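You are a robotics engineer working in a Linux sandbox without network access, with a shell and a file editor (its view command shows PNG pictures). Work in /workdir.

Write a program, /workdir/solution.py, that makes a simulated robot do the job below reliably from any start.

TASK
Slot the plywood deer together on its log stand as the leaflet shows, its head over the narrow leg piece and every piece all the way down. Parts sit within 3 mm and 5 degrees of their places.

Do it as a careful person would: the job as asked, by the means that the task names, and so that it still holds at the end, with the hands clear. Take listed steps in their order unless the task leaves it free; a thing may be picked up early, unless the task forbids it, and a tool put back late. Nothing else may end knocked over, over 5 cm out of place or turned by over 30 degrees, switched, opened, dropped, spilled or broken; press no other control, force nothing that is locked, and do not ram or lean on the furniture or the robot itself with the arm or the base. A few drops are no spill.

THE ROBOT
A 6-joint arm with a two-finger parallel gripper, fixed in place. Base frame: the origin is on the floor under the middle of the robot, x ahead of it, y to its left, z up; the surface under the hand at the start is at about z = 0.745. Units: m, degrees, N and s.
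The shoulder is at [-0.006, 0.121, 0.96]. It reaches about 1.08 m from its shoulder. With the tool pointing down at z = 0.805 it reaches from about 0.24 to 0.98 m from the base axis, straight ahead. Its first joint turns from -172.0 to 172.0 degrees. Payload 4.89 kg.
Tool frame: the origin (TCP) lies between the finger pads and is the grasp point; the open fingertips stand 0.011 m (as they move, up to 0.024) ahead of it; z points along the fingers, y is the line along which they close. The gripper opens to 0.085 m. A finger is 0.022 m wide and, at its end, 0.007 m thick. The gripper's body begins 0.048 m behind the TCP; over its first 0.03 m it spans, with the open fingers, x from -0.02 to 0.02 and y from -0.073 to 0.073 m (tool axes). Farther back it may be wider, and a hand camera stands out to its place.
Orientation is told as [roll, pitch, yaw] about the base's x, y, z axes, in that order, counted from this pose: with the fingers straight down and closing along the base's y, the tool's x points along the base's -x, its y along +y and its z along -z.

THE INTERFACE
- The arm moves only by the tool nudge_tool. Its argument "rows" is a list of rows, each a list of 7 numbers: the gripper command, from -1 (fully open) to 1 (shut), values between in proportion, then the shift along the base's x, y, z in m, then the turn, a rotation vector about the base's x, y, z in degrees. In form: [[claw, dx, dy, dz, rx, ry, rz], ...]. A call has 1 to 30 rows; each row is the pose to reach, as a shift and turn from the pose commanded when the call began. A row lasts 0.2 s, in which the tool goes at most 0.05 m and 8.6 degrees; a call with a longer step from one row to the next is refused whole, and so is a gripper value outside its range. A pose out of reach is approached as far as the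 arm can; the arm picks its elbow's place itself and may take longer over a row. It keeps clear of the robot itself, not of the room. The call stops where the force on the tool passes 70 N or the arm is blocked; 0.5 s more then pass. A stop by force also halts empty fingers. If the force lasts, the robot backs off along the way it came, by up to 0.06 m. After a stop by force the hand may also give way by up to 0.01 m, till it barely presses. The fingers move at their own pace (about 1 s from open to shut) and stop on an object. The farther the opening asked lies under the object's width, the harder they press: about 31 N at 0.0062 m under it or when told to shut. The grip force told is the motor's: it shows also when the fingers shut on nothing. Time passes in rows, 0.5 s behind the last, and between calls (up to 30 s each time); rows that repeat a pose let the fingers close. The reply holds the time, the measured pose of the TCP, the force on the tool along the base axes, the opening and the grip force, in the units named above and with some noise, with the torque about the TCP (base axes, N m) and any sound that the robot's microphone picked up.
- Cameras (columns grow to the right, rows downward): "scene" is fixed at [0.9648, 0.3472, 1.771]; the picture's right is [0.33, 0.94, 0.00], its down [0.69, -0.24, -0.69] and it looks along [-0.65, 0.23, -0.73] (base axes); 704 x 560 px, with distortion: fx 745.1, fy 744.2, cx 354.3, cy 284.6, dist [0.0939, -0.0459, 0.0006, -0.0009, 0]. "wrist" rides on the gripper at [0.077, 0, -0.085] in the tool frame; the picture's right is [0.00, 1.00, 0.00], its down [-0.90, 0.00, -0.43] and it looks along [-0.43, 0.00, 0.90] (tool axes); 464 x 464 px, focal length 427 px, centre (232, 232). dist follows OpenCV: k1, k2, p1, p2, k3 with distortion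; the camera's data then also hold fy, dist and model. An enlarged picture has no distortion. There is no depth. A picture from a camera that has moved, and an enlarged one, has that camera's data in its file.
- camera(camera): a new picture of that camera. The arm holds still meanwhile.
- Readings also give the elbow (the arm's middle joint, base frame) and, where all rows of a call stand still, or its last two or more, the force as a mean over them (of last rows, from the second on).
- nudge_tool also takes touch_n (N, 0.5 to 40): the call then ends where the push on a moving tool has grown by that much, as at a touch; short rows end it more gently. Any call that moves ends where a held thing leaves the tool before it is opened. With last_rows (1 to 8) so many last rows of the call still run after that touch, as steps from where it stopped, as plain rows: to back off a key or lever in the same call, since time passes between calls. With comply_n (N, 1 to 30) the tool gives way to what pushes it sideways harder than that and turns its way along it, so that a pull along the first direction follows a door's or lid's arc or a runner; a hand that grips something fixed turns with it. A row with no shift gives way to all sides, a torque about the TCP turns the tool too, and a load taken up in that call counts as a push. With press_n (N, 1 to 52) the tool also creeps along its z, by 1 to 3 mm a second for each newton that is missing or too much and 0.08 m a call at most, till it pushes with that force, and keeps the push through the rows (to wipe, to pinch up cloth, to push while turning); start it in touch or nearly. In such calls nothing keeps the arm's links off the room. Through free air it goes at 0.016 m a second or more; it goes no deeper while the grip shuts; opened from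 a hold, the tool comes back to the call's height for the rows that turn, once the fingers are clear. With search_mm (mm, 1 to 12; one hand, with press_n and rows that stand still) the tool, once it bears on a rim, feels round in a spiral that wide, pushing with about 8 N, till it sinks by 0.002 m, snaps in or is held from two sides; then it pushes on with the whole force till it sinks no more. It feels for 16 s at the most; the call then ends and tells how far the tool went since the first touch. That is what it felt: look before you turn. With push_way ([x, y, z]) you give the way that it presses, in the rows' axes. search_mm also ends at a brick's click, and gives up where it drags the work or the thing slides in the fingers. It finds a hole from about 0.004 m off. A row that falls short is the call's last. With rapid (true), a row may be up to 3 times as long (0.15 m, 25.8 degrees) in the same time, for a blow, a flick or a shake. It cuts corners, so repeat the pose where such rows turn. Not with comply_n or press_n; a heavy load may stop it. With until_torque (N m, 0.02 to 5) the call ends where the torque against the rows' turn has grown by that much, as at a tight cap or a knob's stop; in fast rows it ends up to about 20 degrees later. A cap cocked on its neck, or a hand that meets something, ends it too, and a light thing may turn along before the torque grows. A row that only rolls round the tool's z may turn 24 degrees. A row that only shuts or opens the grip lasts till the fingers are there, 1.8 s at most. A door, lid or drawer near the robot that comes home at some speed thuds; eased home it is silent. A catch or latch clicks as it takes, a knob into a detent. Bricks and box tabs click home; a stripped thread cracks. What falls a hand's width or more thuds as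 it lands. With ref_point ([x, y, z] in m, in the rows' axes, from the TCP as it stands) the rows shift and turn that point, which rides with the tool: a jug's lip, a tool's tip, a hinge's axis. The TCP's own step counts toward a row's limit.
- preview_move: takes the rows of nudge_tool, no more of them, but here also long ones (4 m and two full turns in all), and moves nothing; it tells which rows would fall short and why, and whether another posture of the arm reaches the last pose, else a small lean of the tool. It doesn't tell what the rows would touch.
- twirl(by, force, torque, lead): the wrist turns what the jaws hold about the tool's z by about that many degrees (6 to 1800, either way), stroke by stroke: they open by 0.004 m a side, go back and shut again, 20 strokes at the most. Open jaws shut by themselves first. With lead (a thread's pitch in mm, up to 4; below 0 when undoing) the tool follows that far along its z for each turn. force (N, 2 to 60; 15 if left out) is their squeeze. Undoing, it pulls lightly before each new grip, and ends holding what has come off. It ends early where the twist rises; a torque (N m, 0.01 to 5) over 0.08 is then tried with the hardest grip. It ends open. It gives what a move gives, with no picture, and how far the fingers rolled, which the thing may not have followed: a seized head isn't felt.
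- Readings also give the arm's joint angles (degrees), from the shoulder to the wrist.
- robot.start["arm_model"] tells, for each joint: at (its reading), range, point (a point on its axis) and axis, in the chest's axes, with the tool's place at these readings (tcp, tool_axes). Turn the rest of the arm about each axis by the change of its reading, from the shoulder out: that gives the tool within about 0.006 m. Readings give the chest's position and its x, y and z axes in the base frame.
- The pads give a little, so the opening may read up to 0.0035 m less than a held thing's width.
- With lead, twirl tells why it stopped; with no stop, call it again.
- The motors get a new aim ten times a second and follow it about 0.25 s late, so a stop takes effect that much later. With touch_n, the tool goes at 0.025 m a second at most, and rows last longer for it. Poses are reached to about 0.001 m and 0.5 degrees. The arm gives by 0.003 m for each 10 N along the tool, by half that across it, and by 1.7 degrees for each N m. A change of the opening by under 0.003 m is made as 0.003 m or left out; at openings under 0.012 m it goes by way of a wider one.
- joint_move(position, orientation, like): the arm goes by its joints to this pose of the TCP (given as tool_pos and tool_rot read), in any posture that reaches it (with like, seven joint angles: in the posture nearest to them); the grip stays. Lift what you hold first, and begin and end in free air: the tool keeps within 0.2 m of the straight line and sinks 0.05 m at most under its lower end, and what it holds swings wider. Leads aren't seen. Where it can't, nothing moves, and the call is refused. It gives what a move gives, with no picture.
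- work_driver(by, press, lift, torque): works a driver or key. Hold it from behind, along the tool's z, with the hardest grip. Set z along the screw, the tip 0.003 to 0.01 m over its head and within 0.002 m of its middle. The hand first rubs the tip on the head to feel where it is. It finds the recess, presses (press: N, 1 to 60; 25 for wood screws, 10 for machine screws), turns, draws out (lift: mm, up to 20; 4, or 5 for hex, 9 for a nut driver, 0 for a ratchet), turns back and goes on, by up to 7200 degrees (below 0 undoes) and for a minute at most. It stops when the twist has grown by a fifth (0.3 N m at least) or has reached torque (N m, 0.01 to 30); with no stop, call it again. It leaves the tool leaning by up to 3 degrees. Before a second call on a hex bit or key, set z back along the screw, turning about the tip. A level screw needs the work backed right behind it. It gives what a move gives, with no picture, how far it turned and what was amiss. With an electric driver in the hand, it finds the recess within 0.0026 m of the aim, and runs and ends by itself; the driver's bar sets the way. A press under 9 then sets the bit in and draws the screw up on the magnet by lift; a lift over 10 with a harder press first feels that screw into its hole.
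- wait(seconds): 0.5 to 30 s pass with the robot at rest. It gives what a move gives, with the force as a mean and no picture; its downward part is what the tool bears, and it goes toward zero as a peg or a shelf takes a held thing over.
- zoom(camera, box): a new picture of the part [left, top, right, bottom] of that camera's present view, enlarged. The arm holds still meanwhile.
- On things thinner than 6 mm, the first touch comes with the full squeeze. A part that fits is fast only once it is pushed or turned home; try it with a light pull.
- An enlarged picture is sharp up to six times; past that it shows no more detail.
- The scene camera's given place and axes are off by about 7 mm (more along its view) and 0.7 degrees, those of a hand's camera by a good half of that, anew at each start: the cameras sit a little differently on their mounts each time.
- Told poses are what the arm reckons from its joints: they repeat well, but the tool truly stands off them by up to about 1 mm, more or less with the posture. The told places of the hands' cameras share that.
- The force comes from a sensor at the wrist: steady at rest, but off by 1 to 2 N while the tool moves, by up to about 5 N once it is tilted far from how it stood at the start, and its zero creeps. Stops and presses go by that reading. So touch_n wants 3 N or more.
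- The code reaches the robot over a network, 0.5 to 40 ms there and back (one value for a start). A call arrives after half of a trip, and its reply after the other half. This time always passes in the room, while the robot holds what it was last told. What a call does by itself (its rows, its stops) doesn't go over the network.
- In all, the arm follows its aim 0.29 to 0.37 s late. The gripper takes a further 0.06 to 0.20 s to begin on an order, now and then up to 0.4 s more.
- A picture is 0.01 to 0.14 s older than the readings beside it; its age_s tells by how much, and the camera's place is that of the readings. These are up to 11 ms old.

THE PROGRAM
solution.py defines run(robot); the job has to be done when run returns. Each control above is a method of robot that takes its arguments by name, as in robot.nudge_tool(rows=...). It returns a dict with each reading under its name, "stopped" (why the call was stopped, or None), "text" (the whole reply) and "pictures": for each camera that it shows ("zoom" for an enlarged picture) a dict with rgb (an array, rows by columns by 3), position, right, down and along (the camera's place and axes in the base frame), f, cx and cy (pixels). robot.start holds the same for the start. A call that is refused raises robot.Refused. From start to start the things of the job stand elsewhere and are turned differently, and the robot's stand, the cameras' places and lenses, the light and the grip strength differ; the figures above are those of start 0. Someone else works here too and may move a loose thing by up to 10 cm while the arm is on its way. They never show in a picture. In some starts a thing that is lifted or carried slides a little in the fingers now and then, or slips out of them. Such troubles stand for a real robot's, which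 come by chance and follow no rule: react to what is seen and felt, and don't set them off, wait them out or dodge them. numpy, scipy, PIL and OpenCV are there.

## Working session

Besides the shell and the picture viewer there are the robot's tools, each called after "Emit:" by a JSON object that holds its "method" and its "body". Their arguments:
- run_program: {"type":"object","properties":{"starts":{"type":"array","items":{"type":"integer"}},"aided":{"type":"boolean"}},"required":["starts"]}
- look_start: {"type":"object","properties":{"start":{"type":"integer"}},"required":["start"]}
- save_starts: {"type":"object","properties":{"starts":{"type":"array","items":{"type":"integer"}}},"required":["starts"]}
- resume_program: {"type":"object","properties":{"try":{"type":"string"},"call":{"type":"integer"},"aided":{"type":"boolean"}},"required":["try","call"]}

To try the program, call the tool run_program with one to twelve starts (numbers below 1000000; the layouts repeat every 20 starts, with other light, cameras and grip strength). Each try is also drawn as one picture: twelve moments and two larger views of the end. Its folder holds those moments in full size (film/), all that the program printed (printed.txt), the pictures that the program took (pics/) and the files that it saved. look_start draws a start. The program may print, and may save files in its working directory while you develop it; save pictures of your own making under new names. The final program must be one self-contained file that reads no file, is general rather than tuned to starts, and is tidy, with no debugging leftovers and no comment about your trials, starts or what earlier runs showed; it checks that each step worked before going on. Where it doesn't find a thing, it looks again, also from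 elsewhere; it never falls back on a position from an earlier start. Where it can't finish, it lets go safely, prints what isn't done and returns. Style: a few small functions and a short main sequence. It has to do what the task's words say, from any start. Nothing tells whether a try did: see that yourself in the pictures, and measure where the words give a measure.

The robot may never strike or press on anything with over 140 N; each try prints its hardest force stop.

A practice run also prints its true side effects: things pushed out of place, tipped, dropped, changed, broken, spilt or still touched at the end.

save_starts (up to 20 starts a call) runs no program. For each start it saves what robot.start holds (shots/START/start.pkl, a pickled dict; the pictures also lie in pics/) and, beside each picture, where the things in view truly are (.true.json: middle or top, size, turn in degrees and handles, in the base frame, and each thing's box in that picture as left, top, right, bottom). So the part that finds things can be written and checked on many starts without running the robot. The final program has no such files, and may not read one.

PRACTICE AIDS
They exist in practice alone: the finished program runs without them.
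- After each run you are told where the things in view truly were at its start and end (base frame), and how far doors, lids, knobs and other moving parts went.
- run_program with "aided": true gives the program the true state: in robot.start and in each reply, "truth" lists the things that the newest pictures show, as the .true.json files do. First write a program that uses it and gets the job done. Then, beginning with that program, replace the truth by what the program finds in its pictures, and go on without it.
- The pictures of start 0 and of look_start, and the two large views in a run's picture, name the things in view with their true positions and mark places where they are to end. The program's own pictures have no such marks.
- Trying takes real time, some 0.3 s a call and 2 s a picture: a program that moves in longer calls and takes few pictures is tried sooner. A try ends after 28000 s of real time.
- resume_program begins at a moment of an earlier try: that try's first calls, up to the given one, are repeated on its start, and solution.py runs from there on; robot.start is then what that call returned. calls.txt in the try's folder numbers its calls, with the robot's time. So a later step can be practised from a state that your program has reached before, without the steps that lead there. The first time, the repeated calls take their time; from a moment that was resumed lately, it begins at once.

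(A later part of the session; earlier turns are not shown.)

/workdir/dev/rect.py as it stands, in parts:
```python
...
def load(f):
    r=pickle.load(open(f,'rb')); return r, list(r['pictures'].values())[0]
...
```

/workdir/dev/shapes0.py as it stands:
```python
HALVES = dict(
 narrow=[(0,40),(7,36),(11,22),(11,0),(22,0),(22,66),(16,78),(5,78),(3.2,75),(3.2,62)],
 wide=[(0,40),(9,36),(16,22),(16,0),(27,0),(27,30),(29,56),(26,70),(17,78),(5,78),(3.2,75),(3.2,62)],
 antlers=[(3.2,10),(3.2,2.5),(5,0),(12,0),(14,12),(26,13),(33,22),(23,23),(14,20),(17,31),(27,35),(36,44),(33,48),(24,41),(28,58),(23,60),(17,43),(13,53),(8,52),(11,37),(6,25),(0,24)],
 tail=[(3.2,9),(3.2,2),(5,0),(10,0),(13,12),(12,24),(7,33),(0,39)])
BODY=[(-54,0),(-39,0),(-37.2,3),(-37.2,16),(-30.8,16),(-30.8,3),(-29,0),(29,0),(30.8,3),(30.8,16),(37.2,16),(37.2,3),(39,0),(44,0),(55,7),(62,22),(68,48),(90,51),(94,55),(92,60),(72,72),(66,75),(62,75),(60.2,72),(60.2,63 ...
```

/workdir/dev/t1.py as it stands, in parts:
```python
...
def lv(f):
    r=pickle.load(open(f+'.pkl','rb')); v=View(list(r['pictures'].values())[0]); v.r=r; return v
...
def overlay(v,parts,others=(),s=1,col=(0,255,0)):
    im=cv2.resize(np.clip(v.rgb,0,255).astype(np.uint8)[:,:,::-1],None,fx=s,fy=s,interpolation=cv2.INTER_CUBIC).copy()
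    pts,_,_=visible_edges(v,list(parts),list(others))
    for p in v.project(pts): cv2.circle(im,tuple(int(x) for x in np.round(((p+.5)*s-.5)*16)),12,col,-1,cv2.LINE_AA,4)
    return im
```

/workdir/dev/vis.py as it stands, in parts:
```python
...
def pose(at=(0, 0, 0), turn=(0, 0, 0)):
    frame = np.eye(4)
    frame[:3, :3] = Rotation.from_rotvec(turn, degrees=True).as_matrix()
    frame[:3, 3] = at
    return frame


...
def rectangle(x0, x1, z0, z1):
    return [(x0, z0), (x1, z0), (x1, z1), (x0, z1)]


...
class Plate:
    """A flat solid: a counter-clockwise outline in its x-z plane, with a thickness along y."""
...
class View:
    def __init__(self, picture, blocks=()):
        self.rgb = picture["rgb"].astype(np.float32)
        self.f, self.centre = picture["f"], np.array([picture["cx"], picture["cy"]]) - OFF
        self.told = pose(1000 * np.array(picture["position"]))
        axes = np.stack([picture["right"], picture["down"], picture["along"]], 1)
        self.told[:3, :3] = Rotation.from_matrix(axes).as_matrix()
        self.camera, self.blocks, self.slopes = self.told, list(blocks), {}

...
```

View /tmp/m.png

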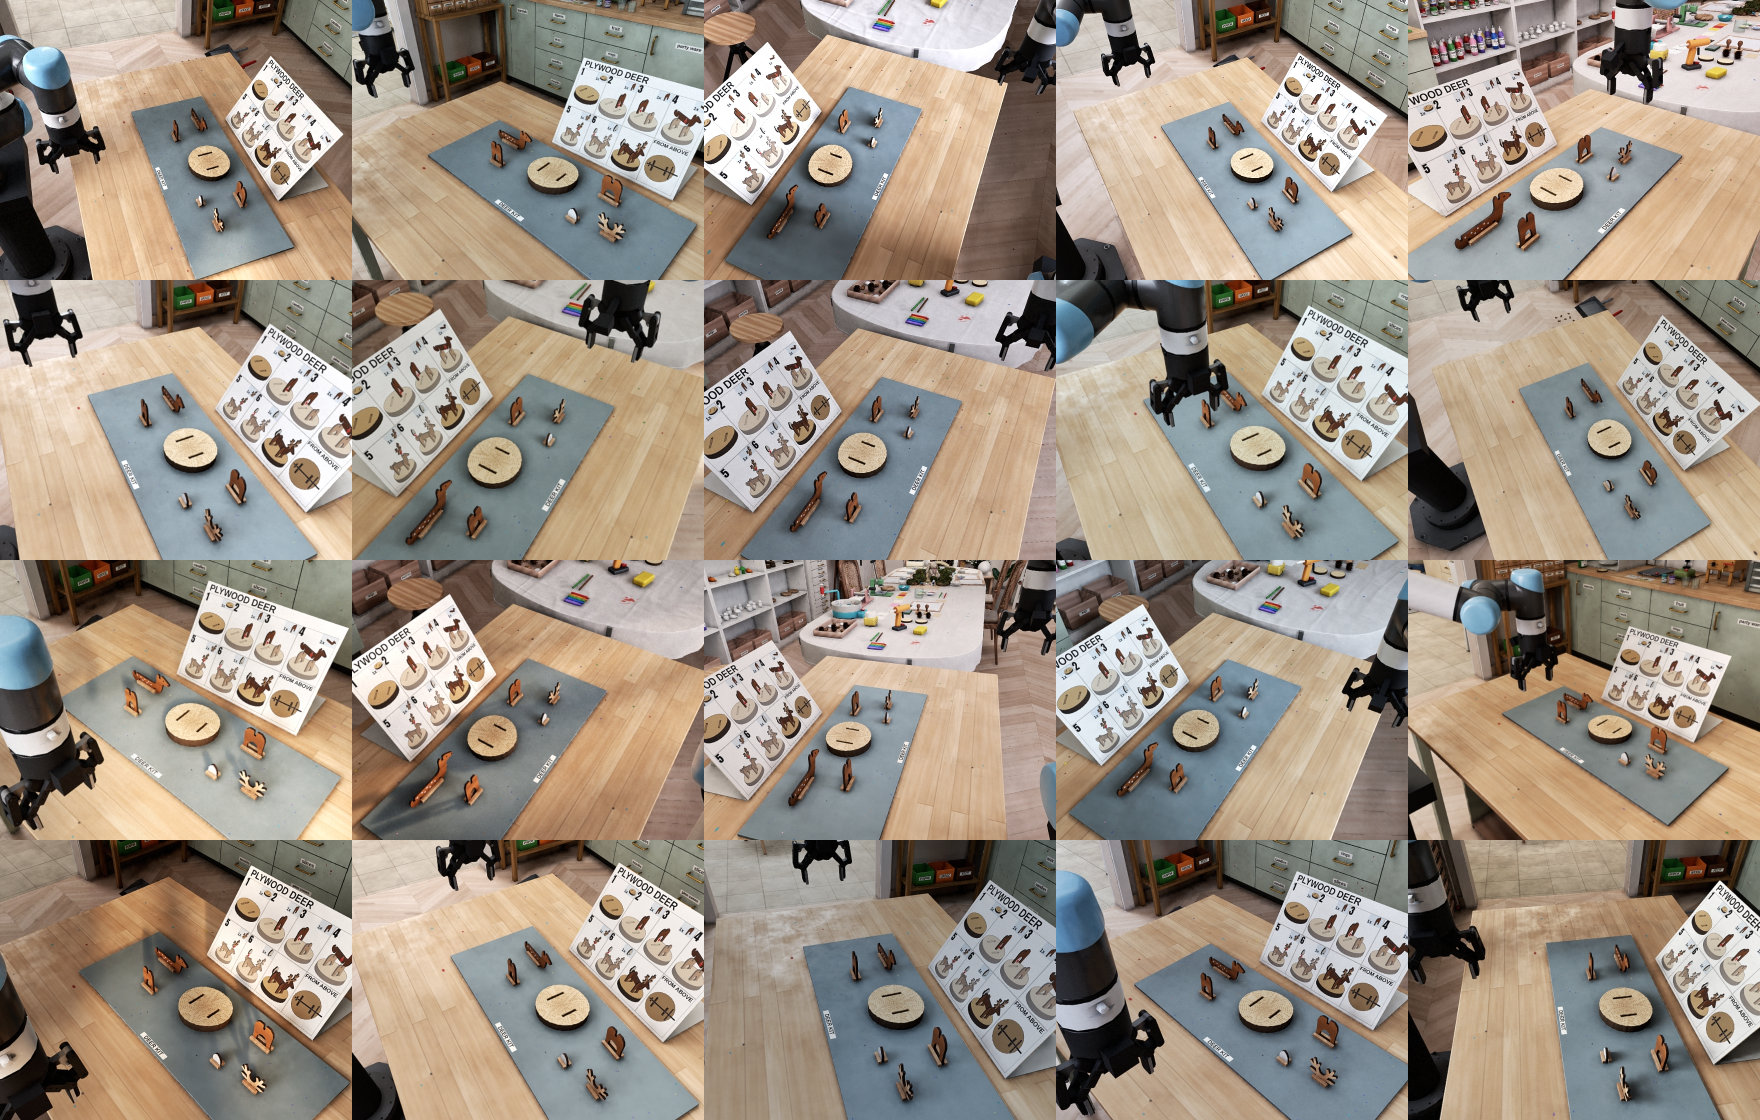

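```bash
cd /workdir
python -c "
import json,pickle,numpy as np
for s in (0,8,19):
    t=json.load(open(f'shots/{s}/pics/000_scene.true.json'))
    print(s,[(x['name'],x['centre'],x.get('size')) for x in t][:9])
r=pickle.load(open('runs/012_start8/p20.pkl','rb')); print(r.keys()); print(r['last']); print(r['truth'][0] if r.get('truth') else None)
import sys; sys.path.insert(0,'dev')
from t1 import *; from shapes import *; import rect,cv2
mount8=pose((-4.54,-1.84,-2.6),(0.07,0.04,0.27))
X=[(129.33,614.12),(469.01,719.48),(84.09,719.26),(533.92,614.49),(438.96,594.4)]
ims=[]
for k,(a,b) in enumerate([(-26,26),(-31,31),(-45,35),(-20.5,20.5),(-15.5,15.5)]):
    v=lv(f'runs/012_start8/p{k}0'); v.camera=v.told@mount8
    ims.append(overlay(v,[(Plate(rectangle(a,b,0,10),22.7),pose((*X[k],754)))]))
v=lv('runs/012_start8/survey1'); ims.append(v.rgb[:,:,::-1].astype(np.uint8))
cv2.imwrite('/tmp/m.png',np.vstack([np.hstack(ims[:3]),np.hstack(ims[3:])]))
"; sed -n '/^def run/,$p' runs/012_start8/solution.py | head -30
```

```text
def run(robot):
    a = Arm(robot)
    T = {t['name']: np.array(t['centre']) for t in robot.start['truth']}
    st = T['deer body'] + [0.2, -0.041, -0.011]
    a.go([a.p[0], a.p[1], 1.08]); a.save('scene', robot.zoom(camera='scene', box=[0, 0, 704, 560]))
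    for k, dx in enumerate([-0.22, 0, 0.22]):
        a.go(*viewpose(st + [dx, -0.01, 0], 90, 15, 0.45)); a.save(f'survey{k}', robot.camera(camera='wrist'))
    for k, (yaw, tilt, d) in enumerate([(75, 0, .22), (75, 15, .22), (165, 0, .22), (-15, 0, .22), (-15, -15, .22), (75, 0, .33), (120, 12, .22)]):
        a.go(*viewpose(st, yaw, tilt, d), hold=3); zoomat(robot, a, f'cal{k}', st, int(427 * 0.055 / d))
        if k == 0:
            zoomat(robot, a, 'slot', st + [0.034, 0, 0], 50); zoomat(robot, a, 'plain', st, 232)
    for k, name in enumerate(['narrow leg piece', 'wide leg piece', 'deer body', 'antler piece', 'deer tail']):
        for j, (yaw, tilt) in enumerate([(90, 35), (40, 25), (130, 25)]):
            a.go(*viewpose(T[name], yaw, tilt, 0.28 if k != 2 else 0.3), hold=3); zoomat(robot, a, f'p{k}{j}', T[name], [72, 72, 125, 65, 40][k])
    a.go([a.p[0], a.p[1], 0.95])
    for k, (name, dz, dx) in enumerate([('narrow leg piece', .068, 0), ('wide leg piece', .068, 0), ('deer body', 0.039, 0), ('antler piece', .048, 0), ('deer tail', .046, 0)]):
        for j, (ex, ez, tilt) in enumerate([(0, 0, 0), (0.002, 0.004, 6)]):
            g = np.array([T[name][0] + dx + ex, T[name][1], 0.754 + dz + ez])
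            a.go([g[0], g[1], 0.89], yawrot(0, tilt), claw=0.4)
            a.go(g + [0, 0, 0.02]); a.go(g, step=0.01)
            r = a.go(a.p, claw=1.0, hold=4); print(k, j, r['tool_pos'], r['tool_rot'], r['finger_gap'])
            grip = r
            a.go(g + [0, 0, 0.03], step=0.01, hold=3)
            for i, box in enumerate([[152, 40 if k == 2 else 160, 312, 200 if k == 2 else 320], [152, 180 if k == 2 else 260, 312, 340 if k == 2 else 420]]):
                r = robot.zoom(camera='wrist', box=box); r['last'] = {q: a.last[q] for q in ('tool_pos', 'tool_rot', 'finger_gap')}; r['grip'] = {q: grip[q] for q in ('tool_pos', 'tool_rot')}
                a.save(f'hand{k}{j}{i}', r)
            a.go(g, step=0.005); a.go(a.p, claw=0.4, hold=3); a.go([g[0], g[1], 0.89])Traceback (most recent call last):
  File "<string>", line 5, in <module>
    print(s,[(x['name'],x['centre'],x.get('size')) for x in t][:9])
              ~^^^^^^^^
TypeError: string indices must be integers, not 'str'
```

View /tmp/m.png

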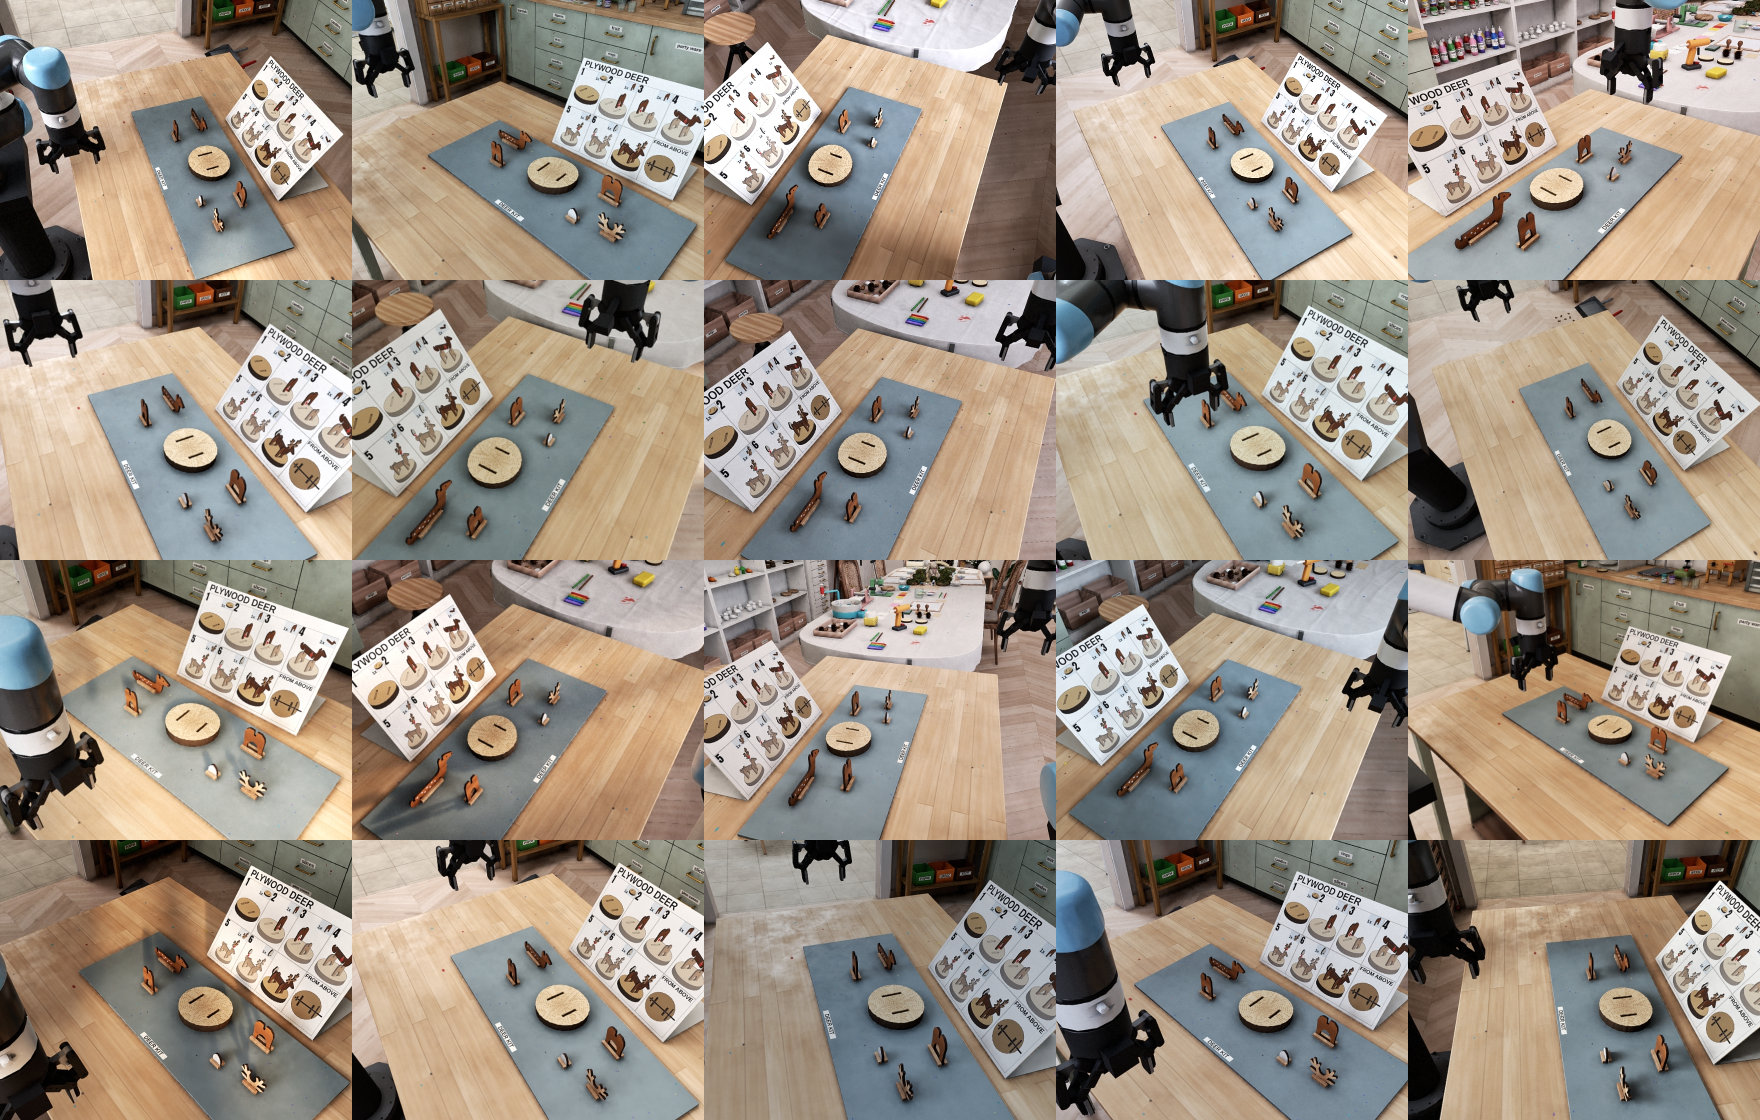

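```bash
cd /workdir && python -c "
import json,pickle,numpy as np
t=json.load(open(f'shots/8/pics/000_scene.true.json')); print(str(t)[:900])
r=pickle.load(open('runs/012_start8/p20.pkl','rb')); print(r.keys()); print(r['last'])
r=pickle.load(open('runs/012_start8/survey1.pkl','rb')); print([(x['name'],x['centre'],x.get('size')) for x in r.get('truth',[])])
import sys; sys.path.insert(0,'dev')
from t1 import *; from shapes import *; import rect,cv2
mount8=pose((-4.54,-1.84,-2.6),(0.07,0.04,0.27))
X=[(129.33,614.12),(469.01,719.48),(84.09,719.26),(533.92,614.49),(438.96,594.4)]
ims=[]
for k,(a,b) in enumerate([(-26,26),(-31,31),(-25,54),(-20.5,20.5),(-15.5,15.5)]):
    v=lv(f'runs/012_start8/p{k}0'); v.camera=v.told@mount8
    ims.append(overlay(v,[(Plate(rectangle(a,b,0,10),22.7),pose((*X[k],754)))]))
v=lv('runs/012_start8/survey1'); ims.append(v.rgb[:,:,::-1].astype(np.uint8))
cv2.imwrite('/tmp/m2.png',np.vstack([np.hstack(ims[:3]),np.hstack(ims[3:])]))
"
```

```text
{'time_s': 0.0, 'things': [{'name': 'narrow leg piece', 'centre': [0.13, 0.615, 0.793], 'size': [0.044, 0.006, 0.078], 'yaw': 0.0, 'tilt': 0, 'foot_top_z': [0.754, 0.832], 'box': [291, 238, 311, 294]}, {'name': 'wide leg piece', 'centre': [0.47, 0.72, 0.793], 'size': [0.058, 0.006, 0.078], 'yaw': 0.0, 'tilt': 0, 'foot_top_z': [0.754, 0.832], 'box': [491, 367, 532, 434]}, {'name': 'deer body', 'centre': [0.1, 0.72, 0.791], 'size': [0.159, 0.006, 0.075], 'yaw': 0.0, 'tilt': 0, 'foot_top_z': [0.754, 0.829], 'box': [329, 221, 382, 263]}, {'name': 'antler piece', 'centre': [0.535, 0.615, 0.784], 'size': [0.072, 0.006, 0.06], 'yaw': 0.0, 'tilt': 0, 'foot_top_z': [0.754, 0.814], 'box': [452, 449, 499, 515]}, {'name': 'deer tail', 'centre': [0.44, 0.595, 0.773], 'size': [0.026, 0.006, 0.039], 'yaw': 0.0, 'tilt': 0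, 'foot_top_z': [0.754, 0.793], 'box': [399, 422, 416, 450]}, {'name': 'deer kit bo
dict_keys(['stopped', 'text', '1.86 times; it has an f, cx and cy of its own', 'truth', 'pictures', 'last'])
{'tool_pos': [0.1, 0.5711, 0.9132], 'tool_rot': [0.1, -34.8, 89.9], 'finger_gap': 0.0852}
[('narrow leg piece', [0.13, 0.615, 0.793], [0.044, 0.006, 0.078]), ('wide leg piece', [0.47, 0.72, 0.793], [0.058, 0.006, 0.078]), ('deer body', [0.1, 0.72, 0.791], [0.159, 0.006, 0.075]), ('antler piece', [0.535, 0.615, 0.784], [0.072, 0.006, 0.06]), ('deer tail', [0.44, 0.595, 0.773], [0.026, 0.006, 0.039]), ('deer kit board', [0.3, 0.645, 0.754], [0.74, 0.31, 0.019]), ('slotted log stand', [0.3, 0.679, 0.767], [0.146, 0.142, 0.026])]
```

View /tmp/m2.png

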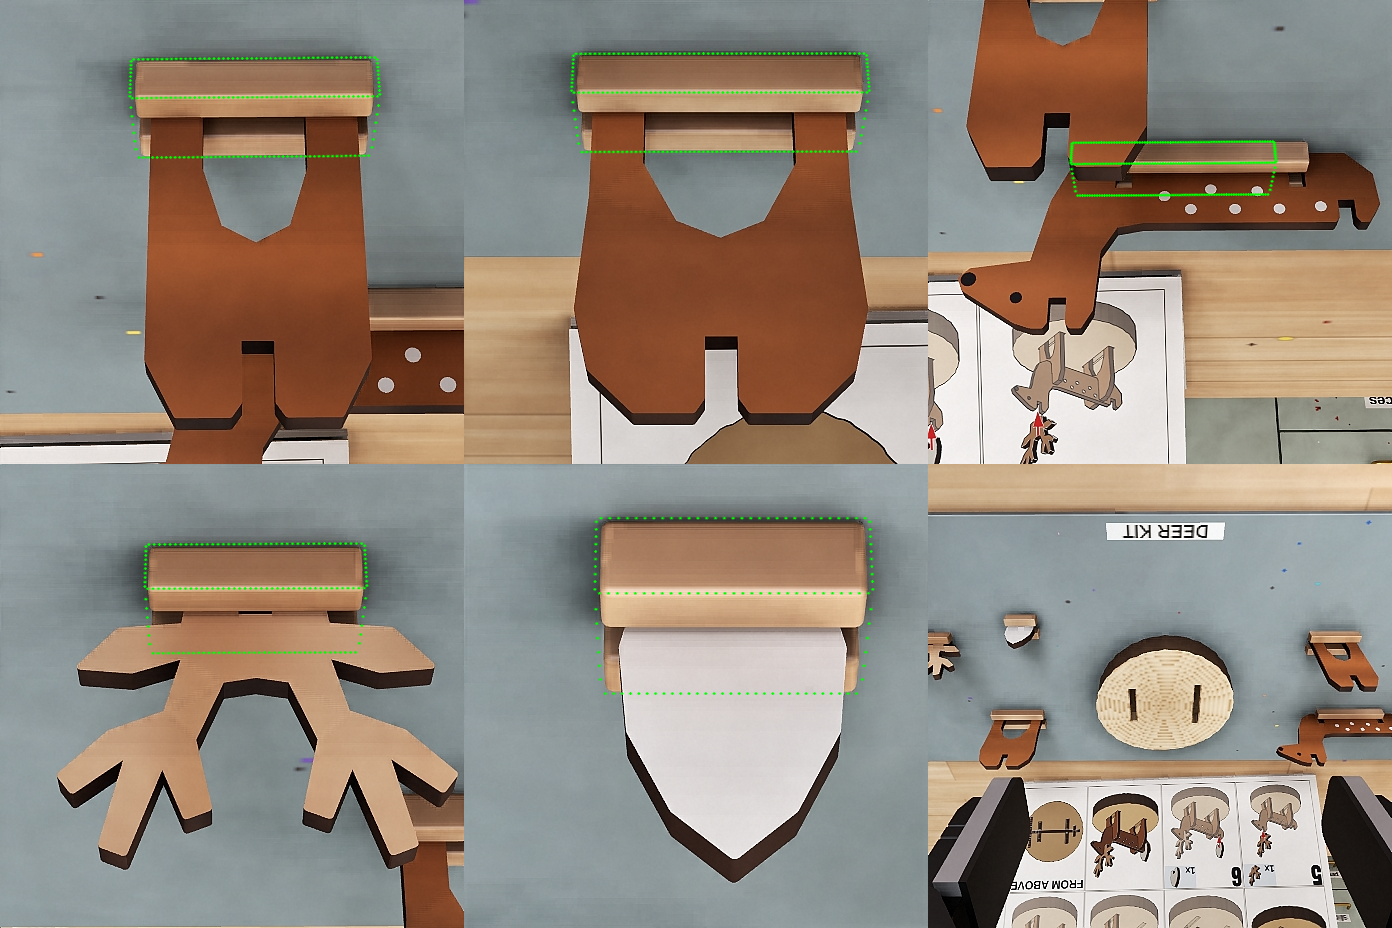

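```bash
cd /workdir && python -c "
import json
for s in (0,8,19):
    t=json.load(open(f'shots/{s}/pics/000_scene.true.json'))['things']
    print(s,[(x['name'],x['centre'],x.get('size'),x.get('foot_top_z')) for x in t[5:]])
"
```

```text
0 []
8 [('deer kit board', [0.3, 0.645, 0.754], [0.74, 0.31, 0.019], [0.745, 0.764]), ('slotted log stand', [0.3, 0.679, 0.767], [0.146, 0.142, 0.026], [0.754, 0.78])]
19 []
```

```bash
mkdir -p /workdir/dev/src && cd /workdir/dev/src && cat > a_model.py <<'E'
"""Slots the plywood deer together on its log stand.

Things are found by laying models of their edges on the camera pictures. Each piece is picked up,
measured in the hand over its slot, lowered by touch, let go and measured again.
Lengths are in mm, angles in degrees, poses are 4x4 frames, and a solid is a (plate, frame) pair.
"""
from functools import lru_cache
from itertools import product

import cv2
import numpy as np
from numpy.linalg import inv, norm
from scipy.spatial.transform import Rotation

X, Y, Z = np.eye(3)


class Trouble(Exception):
    """A step did not work."""


# ---------------------------------------------------------------- geometry

def pose(at=(0, 0, 0), turn=(0, 0, 0)):
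    frame = np.eye(4)
    frame[:3, :3] = Rotation.from_rotvec(turn, degrees=True).as_matrix()
    frame[:3, 3] = at
    return frame


def turn_of(frame):
    return Rotation.from_matrix(frame[:3, :3]).as_rotvec(degrees=True)


def apply(frame, points):
    return points @ frame[:3, :3].T + frame[:3, 3]


def unit(v):
    return v / np.maximum(norm(v, axis=-1, keepdims=True), 1e-9)


def raised(frame, height):
    return pose(height * Z) @ frame


def carried(frame, solids):
    return [(plate, frame @ own) for plate, own in solids]


def close(a, b, distance, angle):
    return norm(a[:3, 3] - b[:3, 3]) < distance and norm(turn_of(a @ inv(b))) < angle


def grid(*axes):
    return np.stack(np.meshgrid(*axes, indexing="ij"), -1).reshape(-1, len(axes)).astype(float)


def spread(reach, step):
    return np.arange(-(reach // step), reach // step + 1) * step


def mirrored(half):
    return half + [(-x, z) for x, z in reversed(half) if x]


def rectangle(x0, x1, z0, z1):
    return [(x0, z0), (x1, z0), (x1, z1), (x0, z1)]


def along(outline, step):
    """Points along a closed outline in the x-z plane, and the outline's direction at each."""
    points, ways = [], []
    corners = np.insert(np.array(outline, float), 1, 0, axis=1)
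    for a, b in zip(corners, np.roll(corners, -1, 0)):
        count = int(norm(b - a) / step + 0.5)
        points += [a + (b - a) * (k + 0.5) / count for k in range(count)]
        ways += [unit(b - a)] * count
    return np.array(points), np.array(ways)


class Plate:
    """A flat solid: a counter-clockwise outline in its x-z plane, with a thickness along y."""

    def __init__(self, outline, thick=6.0, step=1.0):
        self.half = thick / 2
        self.corners = np.insert(np.array(outline, float), 1, 0, axis=1)
        self.sides = np.roll(self.corners, -1, 0) - self.corners
        self.rim, self.ways = along(outline, step)
        self.hull = np.concatenate([self.corners + y * Y for y in (-self.half, self.half)])
        self.low, self.high = self.hull.min(0), self.hull.max(0)
        self.middle = (self.low + self.high) / 2
        face = grid(np.arange(self.low[0], self.high[0], 5 * step), [0], np.arange(self.low[2], self.high[2], 5 * step))
        face = np.concatenate([face[self.hides(face, 1e6 * Y)], self.rim[::3], self.corners])
        self.cloud = np.concatenate([face + y * Y for y in (-self.half, self.half)])

    def edges(self, eye):
        """Points on the edges turned to the eye, their directions, and which way is lighter (0: unknown)."""
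        out = np.cross(Y, self.ways)
        side_seen = np.sum(out * (eye - self.rim), 1) > 0
        found = []
        for s in (-1, 1):
            face_seen = s * eye[1] > self.half
            lighter = (-out if face_seen else s * Y) * side_seen[:, None]
            keep = side_seen | face_seen
            points = self.rim + 0.02 * out + s * self.half * Y
            found.append((points[keep], self.ways[keep], lighter[keep]))
        out = unit(np.cross(Y, self.sides))
        side_seen = np.sum(out * (eye - self.corners), 1) > 0
        keep = side_seen != np.roll(side_seen, 1)
        bulge = unit(out + np.roll(out, 1, 0))[keep]
        for y in np.linspace(-0.7, 0.7, 6) * self.half:
            found.append((self.corners[keep] + 0.02 * bulge + y * Y, np.tile(Y, (len(bulge), 1)), bulge))
        return [np.concatenate(column) for column in zip(*found)]

    def hides(self, points, eye):
        """Whether the plate lies between each point and the eye."""
        def cross(a, b):
            return a[..., 0] * b[..., 2] - a[..., 2] * b[..., 0]
        ray = eye - points + 1e-7
        slab = (np.array([[-1], [1]]) * (self.half - 0.005) - points[:, 1]) / ray[:, 1]
        enter, leave = np.clip(np.sort(slab, 0), 0, 1)[:, :, None]
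        gap, slant = self.corners - points[:, None], cross(ray[:, None], self.sides) + 1e-12
        t, s = cross(gap, self.sides) / slant, cross(gap, ray[:, None]) / slant
        ahead = (s >= 0) & (s < 1) & (t > enter)
        return (leave > enter)[:, 0] & ((ahead.sum(1) % 2 == 1) | (ahead & (t < leave)).any(1))


def box(x0, x1, y0, y1, z0, z1):
    return Plate(rectangle(x0, x1, z0, z1), abs(y1 - y0), step=3), pose((y0 + y1) / 2 * Y)


def cloud_of(solids):
    return np.concatenate([apply(frame, plate.cloud) for plate, frame in solids])


def lowest(solids):
    return min(apply(frame, plate.hull)[:, 2].min() for plate, frame in solids)


def clashes(solids, points, margin):
    """Whether any of the points lies in the box round one of the solids."""
    for plate, frame in solids:
        local = apply(inv(frame), points)
        if np.all((local > plate.low - margin) & (local < plate.high + margin), 1).any():
            return True
    return False


# ---------------------------------------------------------------- the hand and the kit

DOWN, ABOUT, FLAT = pose(turn=180 * Y), pose(turn=180 * Z), pose(turn=90 * X)
PAD, FULL_OPENING = 11, 85


def fingertip(gap):
    """How far the fingertips stand ahead of the tool's origin at this opening."""
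    return 24.2 - (gap / 2 - 4) ** 2 / 112


@lru_cache(None)
def hand(gap):
    """The hand as boxes in the tool frame; the first six are the fingers."""
    tip, g, solids = fingertip(gap), gap / 2, []
    for s in (-1, 1):
        solids += [box(-PAD, PAD, s * g, s * (g + 7), tip - 38, tip),
                   box(-7, 7, s * (g + 7), s * (g + 13), tip - 42, tip - 5),
                   box(-14, 14, s * g, s * (g + 32), tip - 58, tip - 40)]
    return solids + [box(-19, 19, -73, 73, -92, tip - 55), box(-38, 38, -40, 40, -150, -92),
                     box(60, 95, -15, 15, -115, -80), box(35, 70, -15, 15, -125, -100),
                     box(-45, 45, -45, 45, -300, -150)]


def face_grips(x, z):
    """Grips on the two faces, from above, as (tool in the piece's frame, width held)."""
    return [(pose((x, 0, z), lean * Y) @ DOWN @ pose(-fingertip(6) * Z), 6) for lean in (0, -12, 12, -24, 24)]


def edge_grips(x, z, slant, width):
    """Grips across the edges, for a piece that lies on a face; the pads reach nearly to its underside."""
    grips = []
    for lean, side in product((45, 35, 55, 0), (1, -1)):
        tool = pose(turn=slant * Y) @ pose(turn=side * (lean - 90) * X) @ DOWN @ pose(turn=90 * Z)
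        corner = np.array([x, -2.2 * side, z])
        uphill = np.sign(round(side * tool[1, 0], 3)) * tool[:3, 0]
        tool[:3, 3] = corner + PAD * uphill - fingertip(width) * tool[:3, 2]
        grips.append((tool, width))
    return grips


class Piece(Plate):
    """A piece, with its seat in the stand's frame, how far its slots overlap there, and its holder's length."""

    def __init__(self, name, outline, seat, lap, holder, grip, pinches):
        super().__init__(outline)
        self.name, self.lap = name, lap
        self.crosswise = self.middle[0] == 0
        self.seats = [pose(seat, yaw * Z) for yaw in ((90, -90) if self.crosswise else (0,))]
        self.holder = Plate(rectangle(-holder / 2, holder / 2, 0, 10), 23)
        grips = face_grips(*grip) + [g for pinch in pinches for g in edge_grips(*pinch)]
        self.grips = [(tool @ flip, width) for tool, width in grips for flip in (np.eye(4), ABOUT)]


class Log(Plate):
    """The stand. Its bark is ragged, so it is known by its slots: the short one is on the +x side."""

    def __init__(self):
        super().__init__([(72 * np.cos(a), 72 * np.sin(a)) for a in np.arange(24) * np.pi / 12], 24.8)
        slots = [along(rectangle(x - 3.2, x + 3.2, -z, z), 1.0) for x, z in ((34, 22.3), (-34, 27.3))]
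        self.rim, self.ways = [np.concatenate(column) for column in zip(*slots)]

    def edges(self, eye):
        return self.rim + self.half * Y, self.ways, np.cross(Y, self.ways)


LOG = (Log(), raised(FLAT, 12.4))
NARROW = Piece("narrow leg piece", mirrored([
    (0, 40), (7, 36), (11, 22), (11, 0), (22, 0), (22, 66), (16, 78), (5.2, 78), (3.2, 75), (3.2, 62)]),
    seat=(34, 0, 12), lap=14, holder=52, grip=(0, 35), pinches=[(0, 45, 0, 44), (0, 60, 0, 44), (0, 32, 0, 44)])
WIDE = Piece("wide leg piece", mirrored([
    (0, 40), (9, 36), (16, 22), (16, 0), (27, 0), (27, 30), (29, 56), (26, 69), (17, 78), (5.2, 78), (3.2, 75),
    (3.2, 62)]),
    seat=(-34, 0, 12), lap=14, holder=62, grip=(0, 35), pinches=[(0, 55, 0, 58), (0, 24, 0, 54)])
BODY = Piece("body", [
    (-54, 0), (-39.2, 0), (-37.2, 3), (-37.2, 16), (-30.8, 16), (-30.8, 3), (-28.8, 0), (28.8, 0), (30.8, 3),
    (30.8, 16), (37.2, 16), (37.2, 3), (39.2, 0), (44, 0), (55, 7), (62, 22), (68, 48), (90, 51), (94, 55.5),
    (92, 60), (72, 73), (66, 75), (61.7, 75), (60.2, 72.7), (60.2, 63), (53.8, 63), (53.8, 72.7), (52.3, 75),
    (48, 75), (44, 68), (42, 44), (36, 34), (26, 32), (-47.3, 32), (-48.8, 29.7), (-48.8, 22), (-55.2, 22),
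    (-55.2, 29.7), (-56.7, 32), (-60, 32), (-65, 24), (-64, 10)],
    seat=(0, 0, 58), lap=32, holder=79, grip=(12, 14),
    pinches=[(68.6, 57.6, 4.8, 51), (12, 16, 90, 32), (-15, 16, 90, 32)])
ANTLERS = Piece("antlers", mirrored([
    (3.2, 10), (3.2, 2.3), (4.7, 0), (12, 0), (14, 12), (26, 13), (34, 22), (23, 23), (14, 20), (17, 31), (27, 35),
    (36, 44), (33, 48), (24, 41), (28, 58), (23, 60), (17, 43), (13, 53), (8, 51), (11, 37), (6, 25), (0, 24)]),
    seat=(57, 0, 111), lap=22, holder=41, grip=(0, 24.5), pinches=[(0, 44, 0, 72), (0, 22, 0, 68)])
TAIL = Piece("tail", mirrored([(3.2, 9), (3.2, 2.3), (4.7, 0), (10, 0), (13, 12), (12, 23), (7, 33), (0, 39)]),
             seat=(-52, 0, 71), lap=19, holder=31, grip=(0, 21.5), pinches=[(0, 17.5, 0, 25.5), (0, 12, 0, 26)])
PIECES = [NARROW, WIDE, BODY, ANTLERS, TAIL]
BOARD_SIZE, BOARD_TOP = np.array([740, 310]), 754
LEAFLET = (Plate(rectangle(-420, 420, 0, 290), 2, step=4), pose((0, 178, -9), -15 * X))


E
cat > b_vision.py <<'E'
# ---------------------------------------------------------------- seeing

class View:
    """A picture, its camera, and the solids of the robot that may stand in the way."""

    def __init__(self, picture, blocks=()):
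        self.rgb = picture["rgb"].astype(np.float32)
        self.size = np.array(self.rgb.shape[1::-1])
        self.f, self.centre = picture["f"], np.array([picture["cx"], picture["cy"]]) - 0.5
        self.camera = pose(1000 * np.array(picture["position"]))
        axes = np.stack([picture["right"], picture["down"], picture["along"]], 1)
        self.camera[:3, :3] = Rotation.from_matrix(axes).as_matrix()
        self.blocks, self.slopes = list(blocks), {}

    def project(self, points, camera=None):
        local = apply(inv(self.camera if camera is None else camera), points)
        return self.centre + self.f * local[..., :2] / np.maximum(local[..., 2:], 1)

    def scale(self, points):
        return self.f / norm(points - self.camera[:3, 3], axis=-1)

    def gradients(self, blur):
        if blur not in self.slopes:
            soft = cv2.GaussianBlur(self.rgb, (0, 0), blur)
            self.slopes[blur] = [blur * cv2.Sobel(soft, -1, *way, scale=1 / 8) for way in ((1, 0), (0, 1))]
        return self.slopes[blur]

    def edges(self, parts, others, every=1):
        """The parts' unhidden edge points, their pixels, the way across the edge and its expected sign."""
        eye, found = self.camera[:3, 3], []
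        for plate, frame in parts:
            points, ways, lighter = [column[::every] for column in plate.edges(apply(inv(frame), eye))]
            found.append((apply(frame, points), ways @ frame[:3, :3].T, lighter @ frame[:3, :3].T))
        points, ways, lighter = [np.concatenate(column) for column in zip(*found)]
        keep = np.abs(np.sum(ways * unit(eye - points), 1)) < 0.985
        for plate, frame in parts + others:
            keep[keep] = ~plate.hides(apply(inv(frame), points[keep]), apply(inv(frame), eye))
        points, pixels = points[keep], self.project(points[keep])
        across = unit(self.project(points + ways[keep]) - pixels)[:, ::-1] * (1, -1)
        return points, pixels, across, np.sign(np.sum((self.project(points + lighter[keep]) - pixels) * across, 1))

    def trace(self, parts, others, reach):
        """Pairs each visible model point with the best picture edge within reach across it."""
        points, pixels, across, sign = self.edges(parts, others + self.blocks)
        inside = np.all((pixels > 4) & (pixels < self.size - 5), 1)
        points, pixels, across, sign = points[inside], pixels[inside], across[inside], sign[inside, None]
        if not len(points):
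            return points, pixels, across, inside[inside]
        span = max(reach * np.median(self.scale(points)), 2.5)
        steps = np.linspace(-span, span, 41)
        lines = (pixels[:, None] + steps[:, None] * across[:, None]).astype(np.float32)
        gx, gy = [cv2.remap(g, lines, None, cv2.INTER_CUBIC) for g in self.gradients(max(1, int(span / 10)))]
        nx, ny = across.T[:, :, None, None]
        slope, skew = gx * nx + gy * ny, norm(gx * ny - gy * nx, axis=2)
        strength = np.where(sign == 0, norm(slope, axis=2), sign * slope.sum(2) / 3 ** 0.5)
        before, here, after = strength[:, :-2], strength[:, 1:-1], strength[:, 2:]
        peak = (here >= before) & (here > after) & (here > np.maximum(5, 2 * skew[:, 1:-1]))
        merit = peak * np.sqrt(np.abs(here)) * (1 - 0.6 * np.abs(steps[1:-1]) / span)
        shift = steps[1:-1] + span / 40 * (before - after) / np.minimum(before - 2 * here + after, -1e-6)
        shift = shift[np.arange(len(points)), merit.argmax(1)]
        return points, pixels + shift[:, None] * across, across, peak.any(1)

    def evidence(self, reach):
        """How strong an edge lies within reach (pixels) of each pixel, for 16 directions; signed, then unsigned."""
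        gx, gy = self.gradients(max(1, int(reach / 3)))
        signed, unsigned = [], []
        disc = cv2.getStructuringElement(cv2.MORPH_ELLIPSE, (2 * int(reach) + 1,) * 2)
        for angle in np.arange(16) * np.pi / 8:
            nx, ny = float(np.cos(angle)), float(np.sin(angle))
            slope, skew = gx * nx + gy * ny, norm(gx * ny - gy * nx, axis=2)
            signed.append(slope.sum(2) / 3 ** 0.5 - 2 * skew)
            unsigned.append(norm(slope, axis=2) - 2 * skew)
        maps = np.array([cv2.GaussianBlur(cv2.dilate(np.clip(m / 14, 0, 1), disc), (0, 0), reach / 2) for m in signed + unsigned])
        maps[:, [0, -1]], maps[:, :, [0, -1]] = 0.3, 0.3
        return maps


def fit(parts, frame, slack, views, others=(), reaches=(3, 1.5, 0.8, 0.4), mount_slack=()):
    """Moves a rigid group of solids until its edges lie on the pictures' edges.

    slack is how far it may be off along and about its own axes; with mount_slack the cameras move too.
    Gives the frame and the share of its edges that the worst picture bears out.
    """
    slack, told = np.array([*slack, *mount_slack], float), [view.camera for view in views]
    state = np.zeros(len(slack))

    def cameras(x):
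        return [camera @ pose(x[6:9], x[9:]) for camera in told] if mount_slack else told

    def errors(x):
        moved = frame @ pose(x[:3], x[3:6]) @ inv(now)
        return [(np.sum((view.project(apply(moved, points), camera) - pixels) * across, 1) / view.scale(points))[seen]
                for view, camera, (points, pixels, across, seen) in zip(views, cameras(x), traces)]

    for reach in reaches:
        now = frame @ pose(state[:3], state[3:6])
        traces = [view.trace(carried(now, parts), list(others), reach) for view in views]
        error = np.concatenate(errors(state))
        jacobian = np.stack([np.concatenate(errors(state + d)) - error for d in 1e-3 * np.eye(len(state))], 1) / 1e-3
        for width in (0.6, 0.4, 0.3, 0.2, 0.2):
            weighted = jacobian.T / ((width * reach) ** 2 + error ** 2) / 6
            step = np.linalg.solve(weighted @ jacobian + np.diag(slack ** -2), weighted @ error + state / slack ** 2)
            state, error = state - step, error - jacobian @ step
        for view, camera in zip(views, cameras(state)):
            view.camera = camera
    shares = [np.sum(np.abs(e) < 0.8 * reaches[-1]) / max(len(t[0]), 40) for e, t in zip(errors(state), traces)]
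    return frame @ pose(state[:3], state[3:6]), min(shares)


def search(parts, frames, shifts, views, step, others=()):
    """The likeliest poses among all the frames moved by all the shifts, which lie a step apart."""
    scores = np.zeros((len(frames), len(shifts)), np.float32)
    every = 1 + sum(len(plate.rim) for plate, _ in parts) // 70
    for view in views:
        maps, back = view.evidence(max(1.5, 0.6 * step * view.scale(frames[0][:3, 3]))), inv(view.camera)
        offsets = (shifts @ back[:3, :3].T).T.astype(np.float32)[:, None]
        for score, frame in zip(scores, frames):
            points, _, across, sign = view.edges(carried(frame, parts), list(others), every)
            kind = np.round(np.arctan2(across[:, 1], across[:, 0]) * 8 / np.pi) + 8 * (sign < 0)
            kind = (kind % 16 + 16 * (sign == 0)).astype(np.int32)[:, None]
            x, y, z = apply(back, points).T.astype(np.float32)[:, :, None] + offsets
            column, row = [np.clip(float(view.f) * v / z + float(c + 0.5), 0, n - 1).astype(np.int32)
                           for v, c, n in zip((x, y), view.centre, view.size.tolist())]
            score += maps.ravel()[(kind * maps.shape[1] + row) * maps.shape[2] + column].sum(0) / (len(points) + 8)
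    best = []
    for index in np.argsort(-scores, axis=None)[:2000]:
        frame = pose(shifts[index % len(shifts)]) @ frames[index // len(shifts)]
        if not any(close(frame, other, 2.1 * step, 4 * step) for other in best):
            best.append(frame)
        if len(best) == 8:
            break
    return best


def locate(parts, frames, shifts, views, step, slack, others=()):
    """Searches, then fits the likeliest poses; gives the best frame and its share."""
    reaches = (step, step / 2, step / 4, max(step / 8, 0.4))
    guesses = search(parts, frames, shifts, views, step)
    return max((fit(parts, guess, slack, views, others, reaches) for guess in guesses), key=lambda found: found[1])


def find_board(view, middle):
    """The frame of the cool-coloured board on the warm table, y pointing away from the robot, and its warmest spot."""
    soft, cell = cv2.GaussianBlur(view.rgb, (0, 0), 1.5), 5
    warmth = np.clip((soft[..., 0] - soft[..., 2]) / (soft.sum(2) + 30), -0.05, 0.15)
    axis = spread(1300, cell)
    ground, best = grid(axis, axis, [0]), (-np.inf,)
    for yaw in range(0, 180, 3):
        frame = pose((*middle[:2], BOARD_TOP), yaw * Z)
        pixels = view.project(apply(frame, ground)).reshape(len(axis), -1, 2).astype(np.float32)
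        plan = cv2.remap(np.dstack([warmth, np.ones_like(warmth)]), pixels, None, cv2.INTER_LINEAR)
        inner, outer = [cv2.boxFilter(plan, -1, (BOARD_SIZE[::-1] + rim) // cell, normalize=False) for rim in (0, 60)]
        contrast = (outer - inner)[..., 0] / ((outer - inner)[..., 1] + 600) - inner[..., 0] / (inner[..., 1] + 1)
        contrast[inner[..., 1] < 0.7 * BOARD_SIZE.prod() / cell ** 2] = -1
        if contrast.max() > best[0]:
            spot = ground[contrast.argmax()]
            blobs = cv2.blur(plan[..., 0], (22, 22)).ravel() - np.any(np.abs(ground - spot)[:, :2] > BOARD_SIZE / 2 - 65, 1)
            best = contrast.max(), frame @ pose(spot), apply(frame, ground[blobs.argmax()])
    contrast, board, blob = best
    if contrast < 0.03:
        raise Trouble("the kit's board is not in sight")
    return board if board[:3, 1] @ (board[:3, 3] - middle) > 0 else board @ ABOUT, blob


E
cd /workdir/dev && cat > lib.py <<'E'
import glob,pickle,time,json,sys
exec(''.join(open(f).read() for f in sorted(glob.glob('/workdir/dev/src/*.py'))))
np.set_printoptions(precision=2,suppress=True,linewidth=170)
def vec(T): return np.r_[T[:3,3],turn_of(T)]
def lv(f,mount=np.eye(4)):
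    r=pickle.load(open(f+'.pkl','rb')); v=View(list(r['pictures'].values())[0]); v.r=r; v.camera=v.camera@mount; return v
def overlay(v,parts,others=(),s=1,col=(0,255,0),im=None):
    if im is None: im=cv2.resize(np.clip(v.rgb,0,255).astype(np.uint8)[:,:,::-1],None,fx=s,fy=s,interpolation=cv2.INTER_CUBIC).copy()
    if parts:
      for p in v.edges(list(parts),list(others)+v.blocks)[1]: cv2.circle(im,tuple(int(x) for x in np.round(np.clip((p+.5)*s-.5,-99,9999)*16)),10,col,-1,cv2.LINE_AA,4)
    return im
E
cat > t4.py <<'E'
from lib import *
for s in range(20):
    r=pickle.load(open(f'/workdir/shots/{s}/start.pkl','rb'))
    c=[x['centre'] for x in json.load(open(f'/workdir/shots/{s}/pics/000_scene.true.json'))['things'] if x['name']=='deer body'][0]
    st=np.array(c)*1000+(200,-41,0); t=time.time()
    b,blob=find_board(View(r['pictures']['scene']),np.array([60,0,960.]))
    print(s,(b[:2,3]-st[:2]+(0,34)),turn_of(b)[2].round(),blob[:2]-st[:2],round(time.time()-t,1))
for p in PIECES: print(p.name,len(p.cloud),[vec(g)[:3].round(1).tolist()+g[:3,2].round(2).tolist()+g[:3,1].round(2).tolist() for g,w in p.grips[10:14:2]])
E
python t4.py
```

```text
0 [10.  5.] 0.0 [ 0. 11.] 1.0
1 [10. -5.] 0.0 [5. 6.] 1.1
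2 [10. 10.] 0.0 [ 5. 11.] 1.1
3 [0. 0.] 0.0 [-5.  1.] 1.0
4 [10. -5.] 0.0 [ 0. -9.] 1.1
5 [  0. -10.] 0.0 [ 0. -9.] 1.2
6 [-15.  -5.] 0.0 [-5.  1.] 1.2
7 [ 10. -10.] 0.0 [25.  6.] 1.0
8 [0. 0.] 0.0 [0. 1.] 1.1
9 [10.  5.] 0.0 [ 0. 11.] 1.2
10 [ 0. 10.] 0.0 [5. 6.] 1.1
11 [0. 5.] 0.0 [15. 26.] 1.1
12 [-10. -10.] 0.0 [-10. -14.] 1.1
13 [30. 15.] 0.0 [40. 31.] 1.1
14 [ 5. 20.] 0.0 [-5. 31.] 1.0
15 [15.  0.] 0.0 [ 0. 16.] 1.1
16 [20. 15.] 0.0 [15. 21.] 1.0
17 [-40.   0.] 0.0 [-10.   1.] 1.0
18 [25. 20.] 0.0 [20. 26.] 1.0
19 [5. 5.] 0.0 [0. 6.] 1.0
narrow leg piece 468 [[-0.0, 20.6, 52.3, 0.0, -0.71, -0.71, 1.0, 0.0, -0.0], [-0.0, -20.6, 52.3, 0.0, 0.71, -0.71, 1.0, 0.0, 0.0]]
wide leg piece 516 [[-0.0, 18.7, 60.4, 0.0, -0.71, -0.71, 1.0, 0.0, -0.0], [0.0, -18.7, 60.4, 0.0, 0.71, -0.71, 1.0, 0.0, 0.0]]
body 836 [[69.1, 19.8, 64.0, -0.06, -0.71, -0.7, 1.0, 0.0, -0.08], [69.1, -19.8, 64.0, -0.06, 0.71, -0.7, 1.0, 0.0, -0.08]]
antlers 526 [[-0.0, 16.2, 46.9, 0.0, -0.71, -0.71, 1.0, 0.0, -0.0], [0.0, -16.2, 46.9, 0.0, 0.71, -0.71, 1.0, 0.0, 0.0]]
tail 170 [[-0.0, 22.2, 26.4, 0.0, -0.71, -0.71, 1.0, 0.0, -0.0], [-0.0, -22.2, 26.4, 0.0, 0.71, -0.71, 1.0, 0.0, 0.0]]
```

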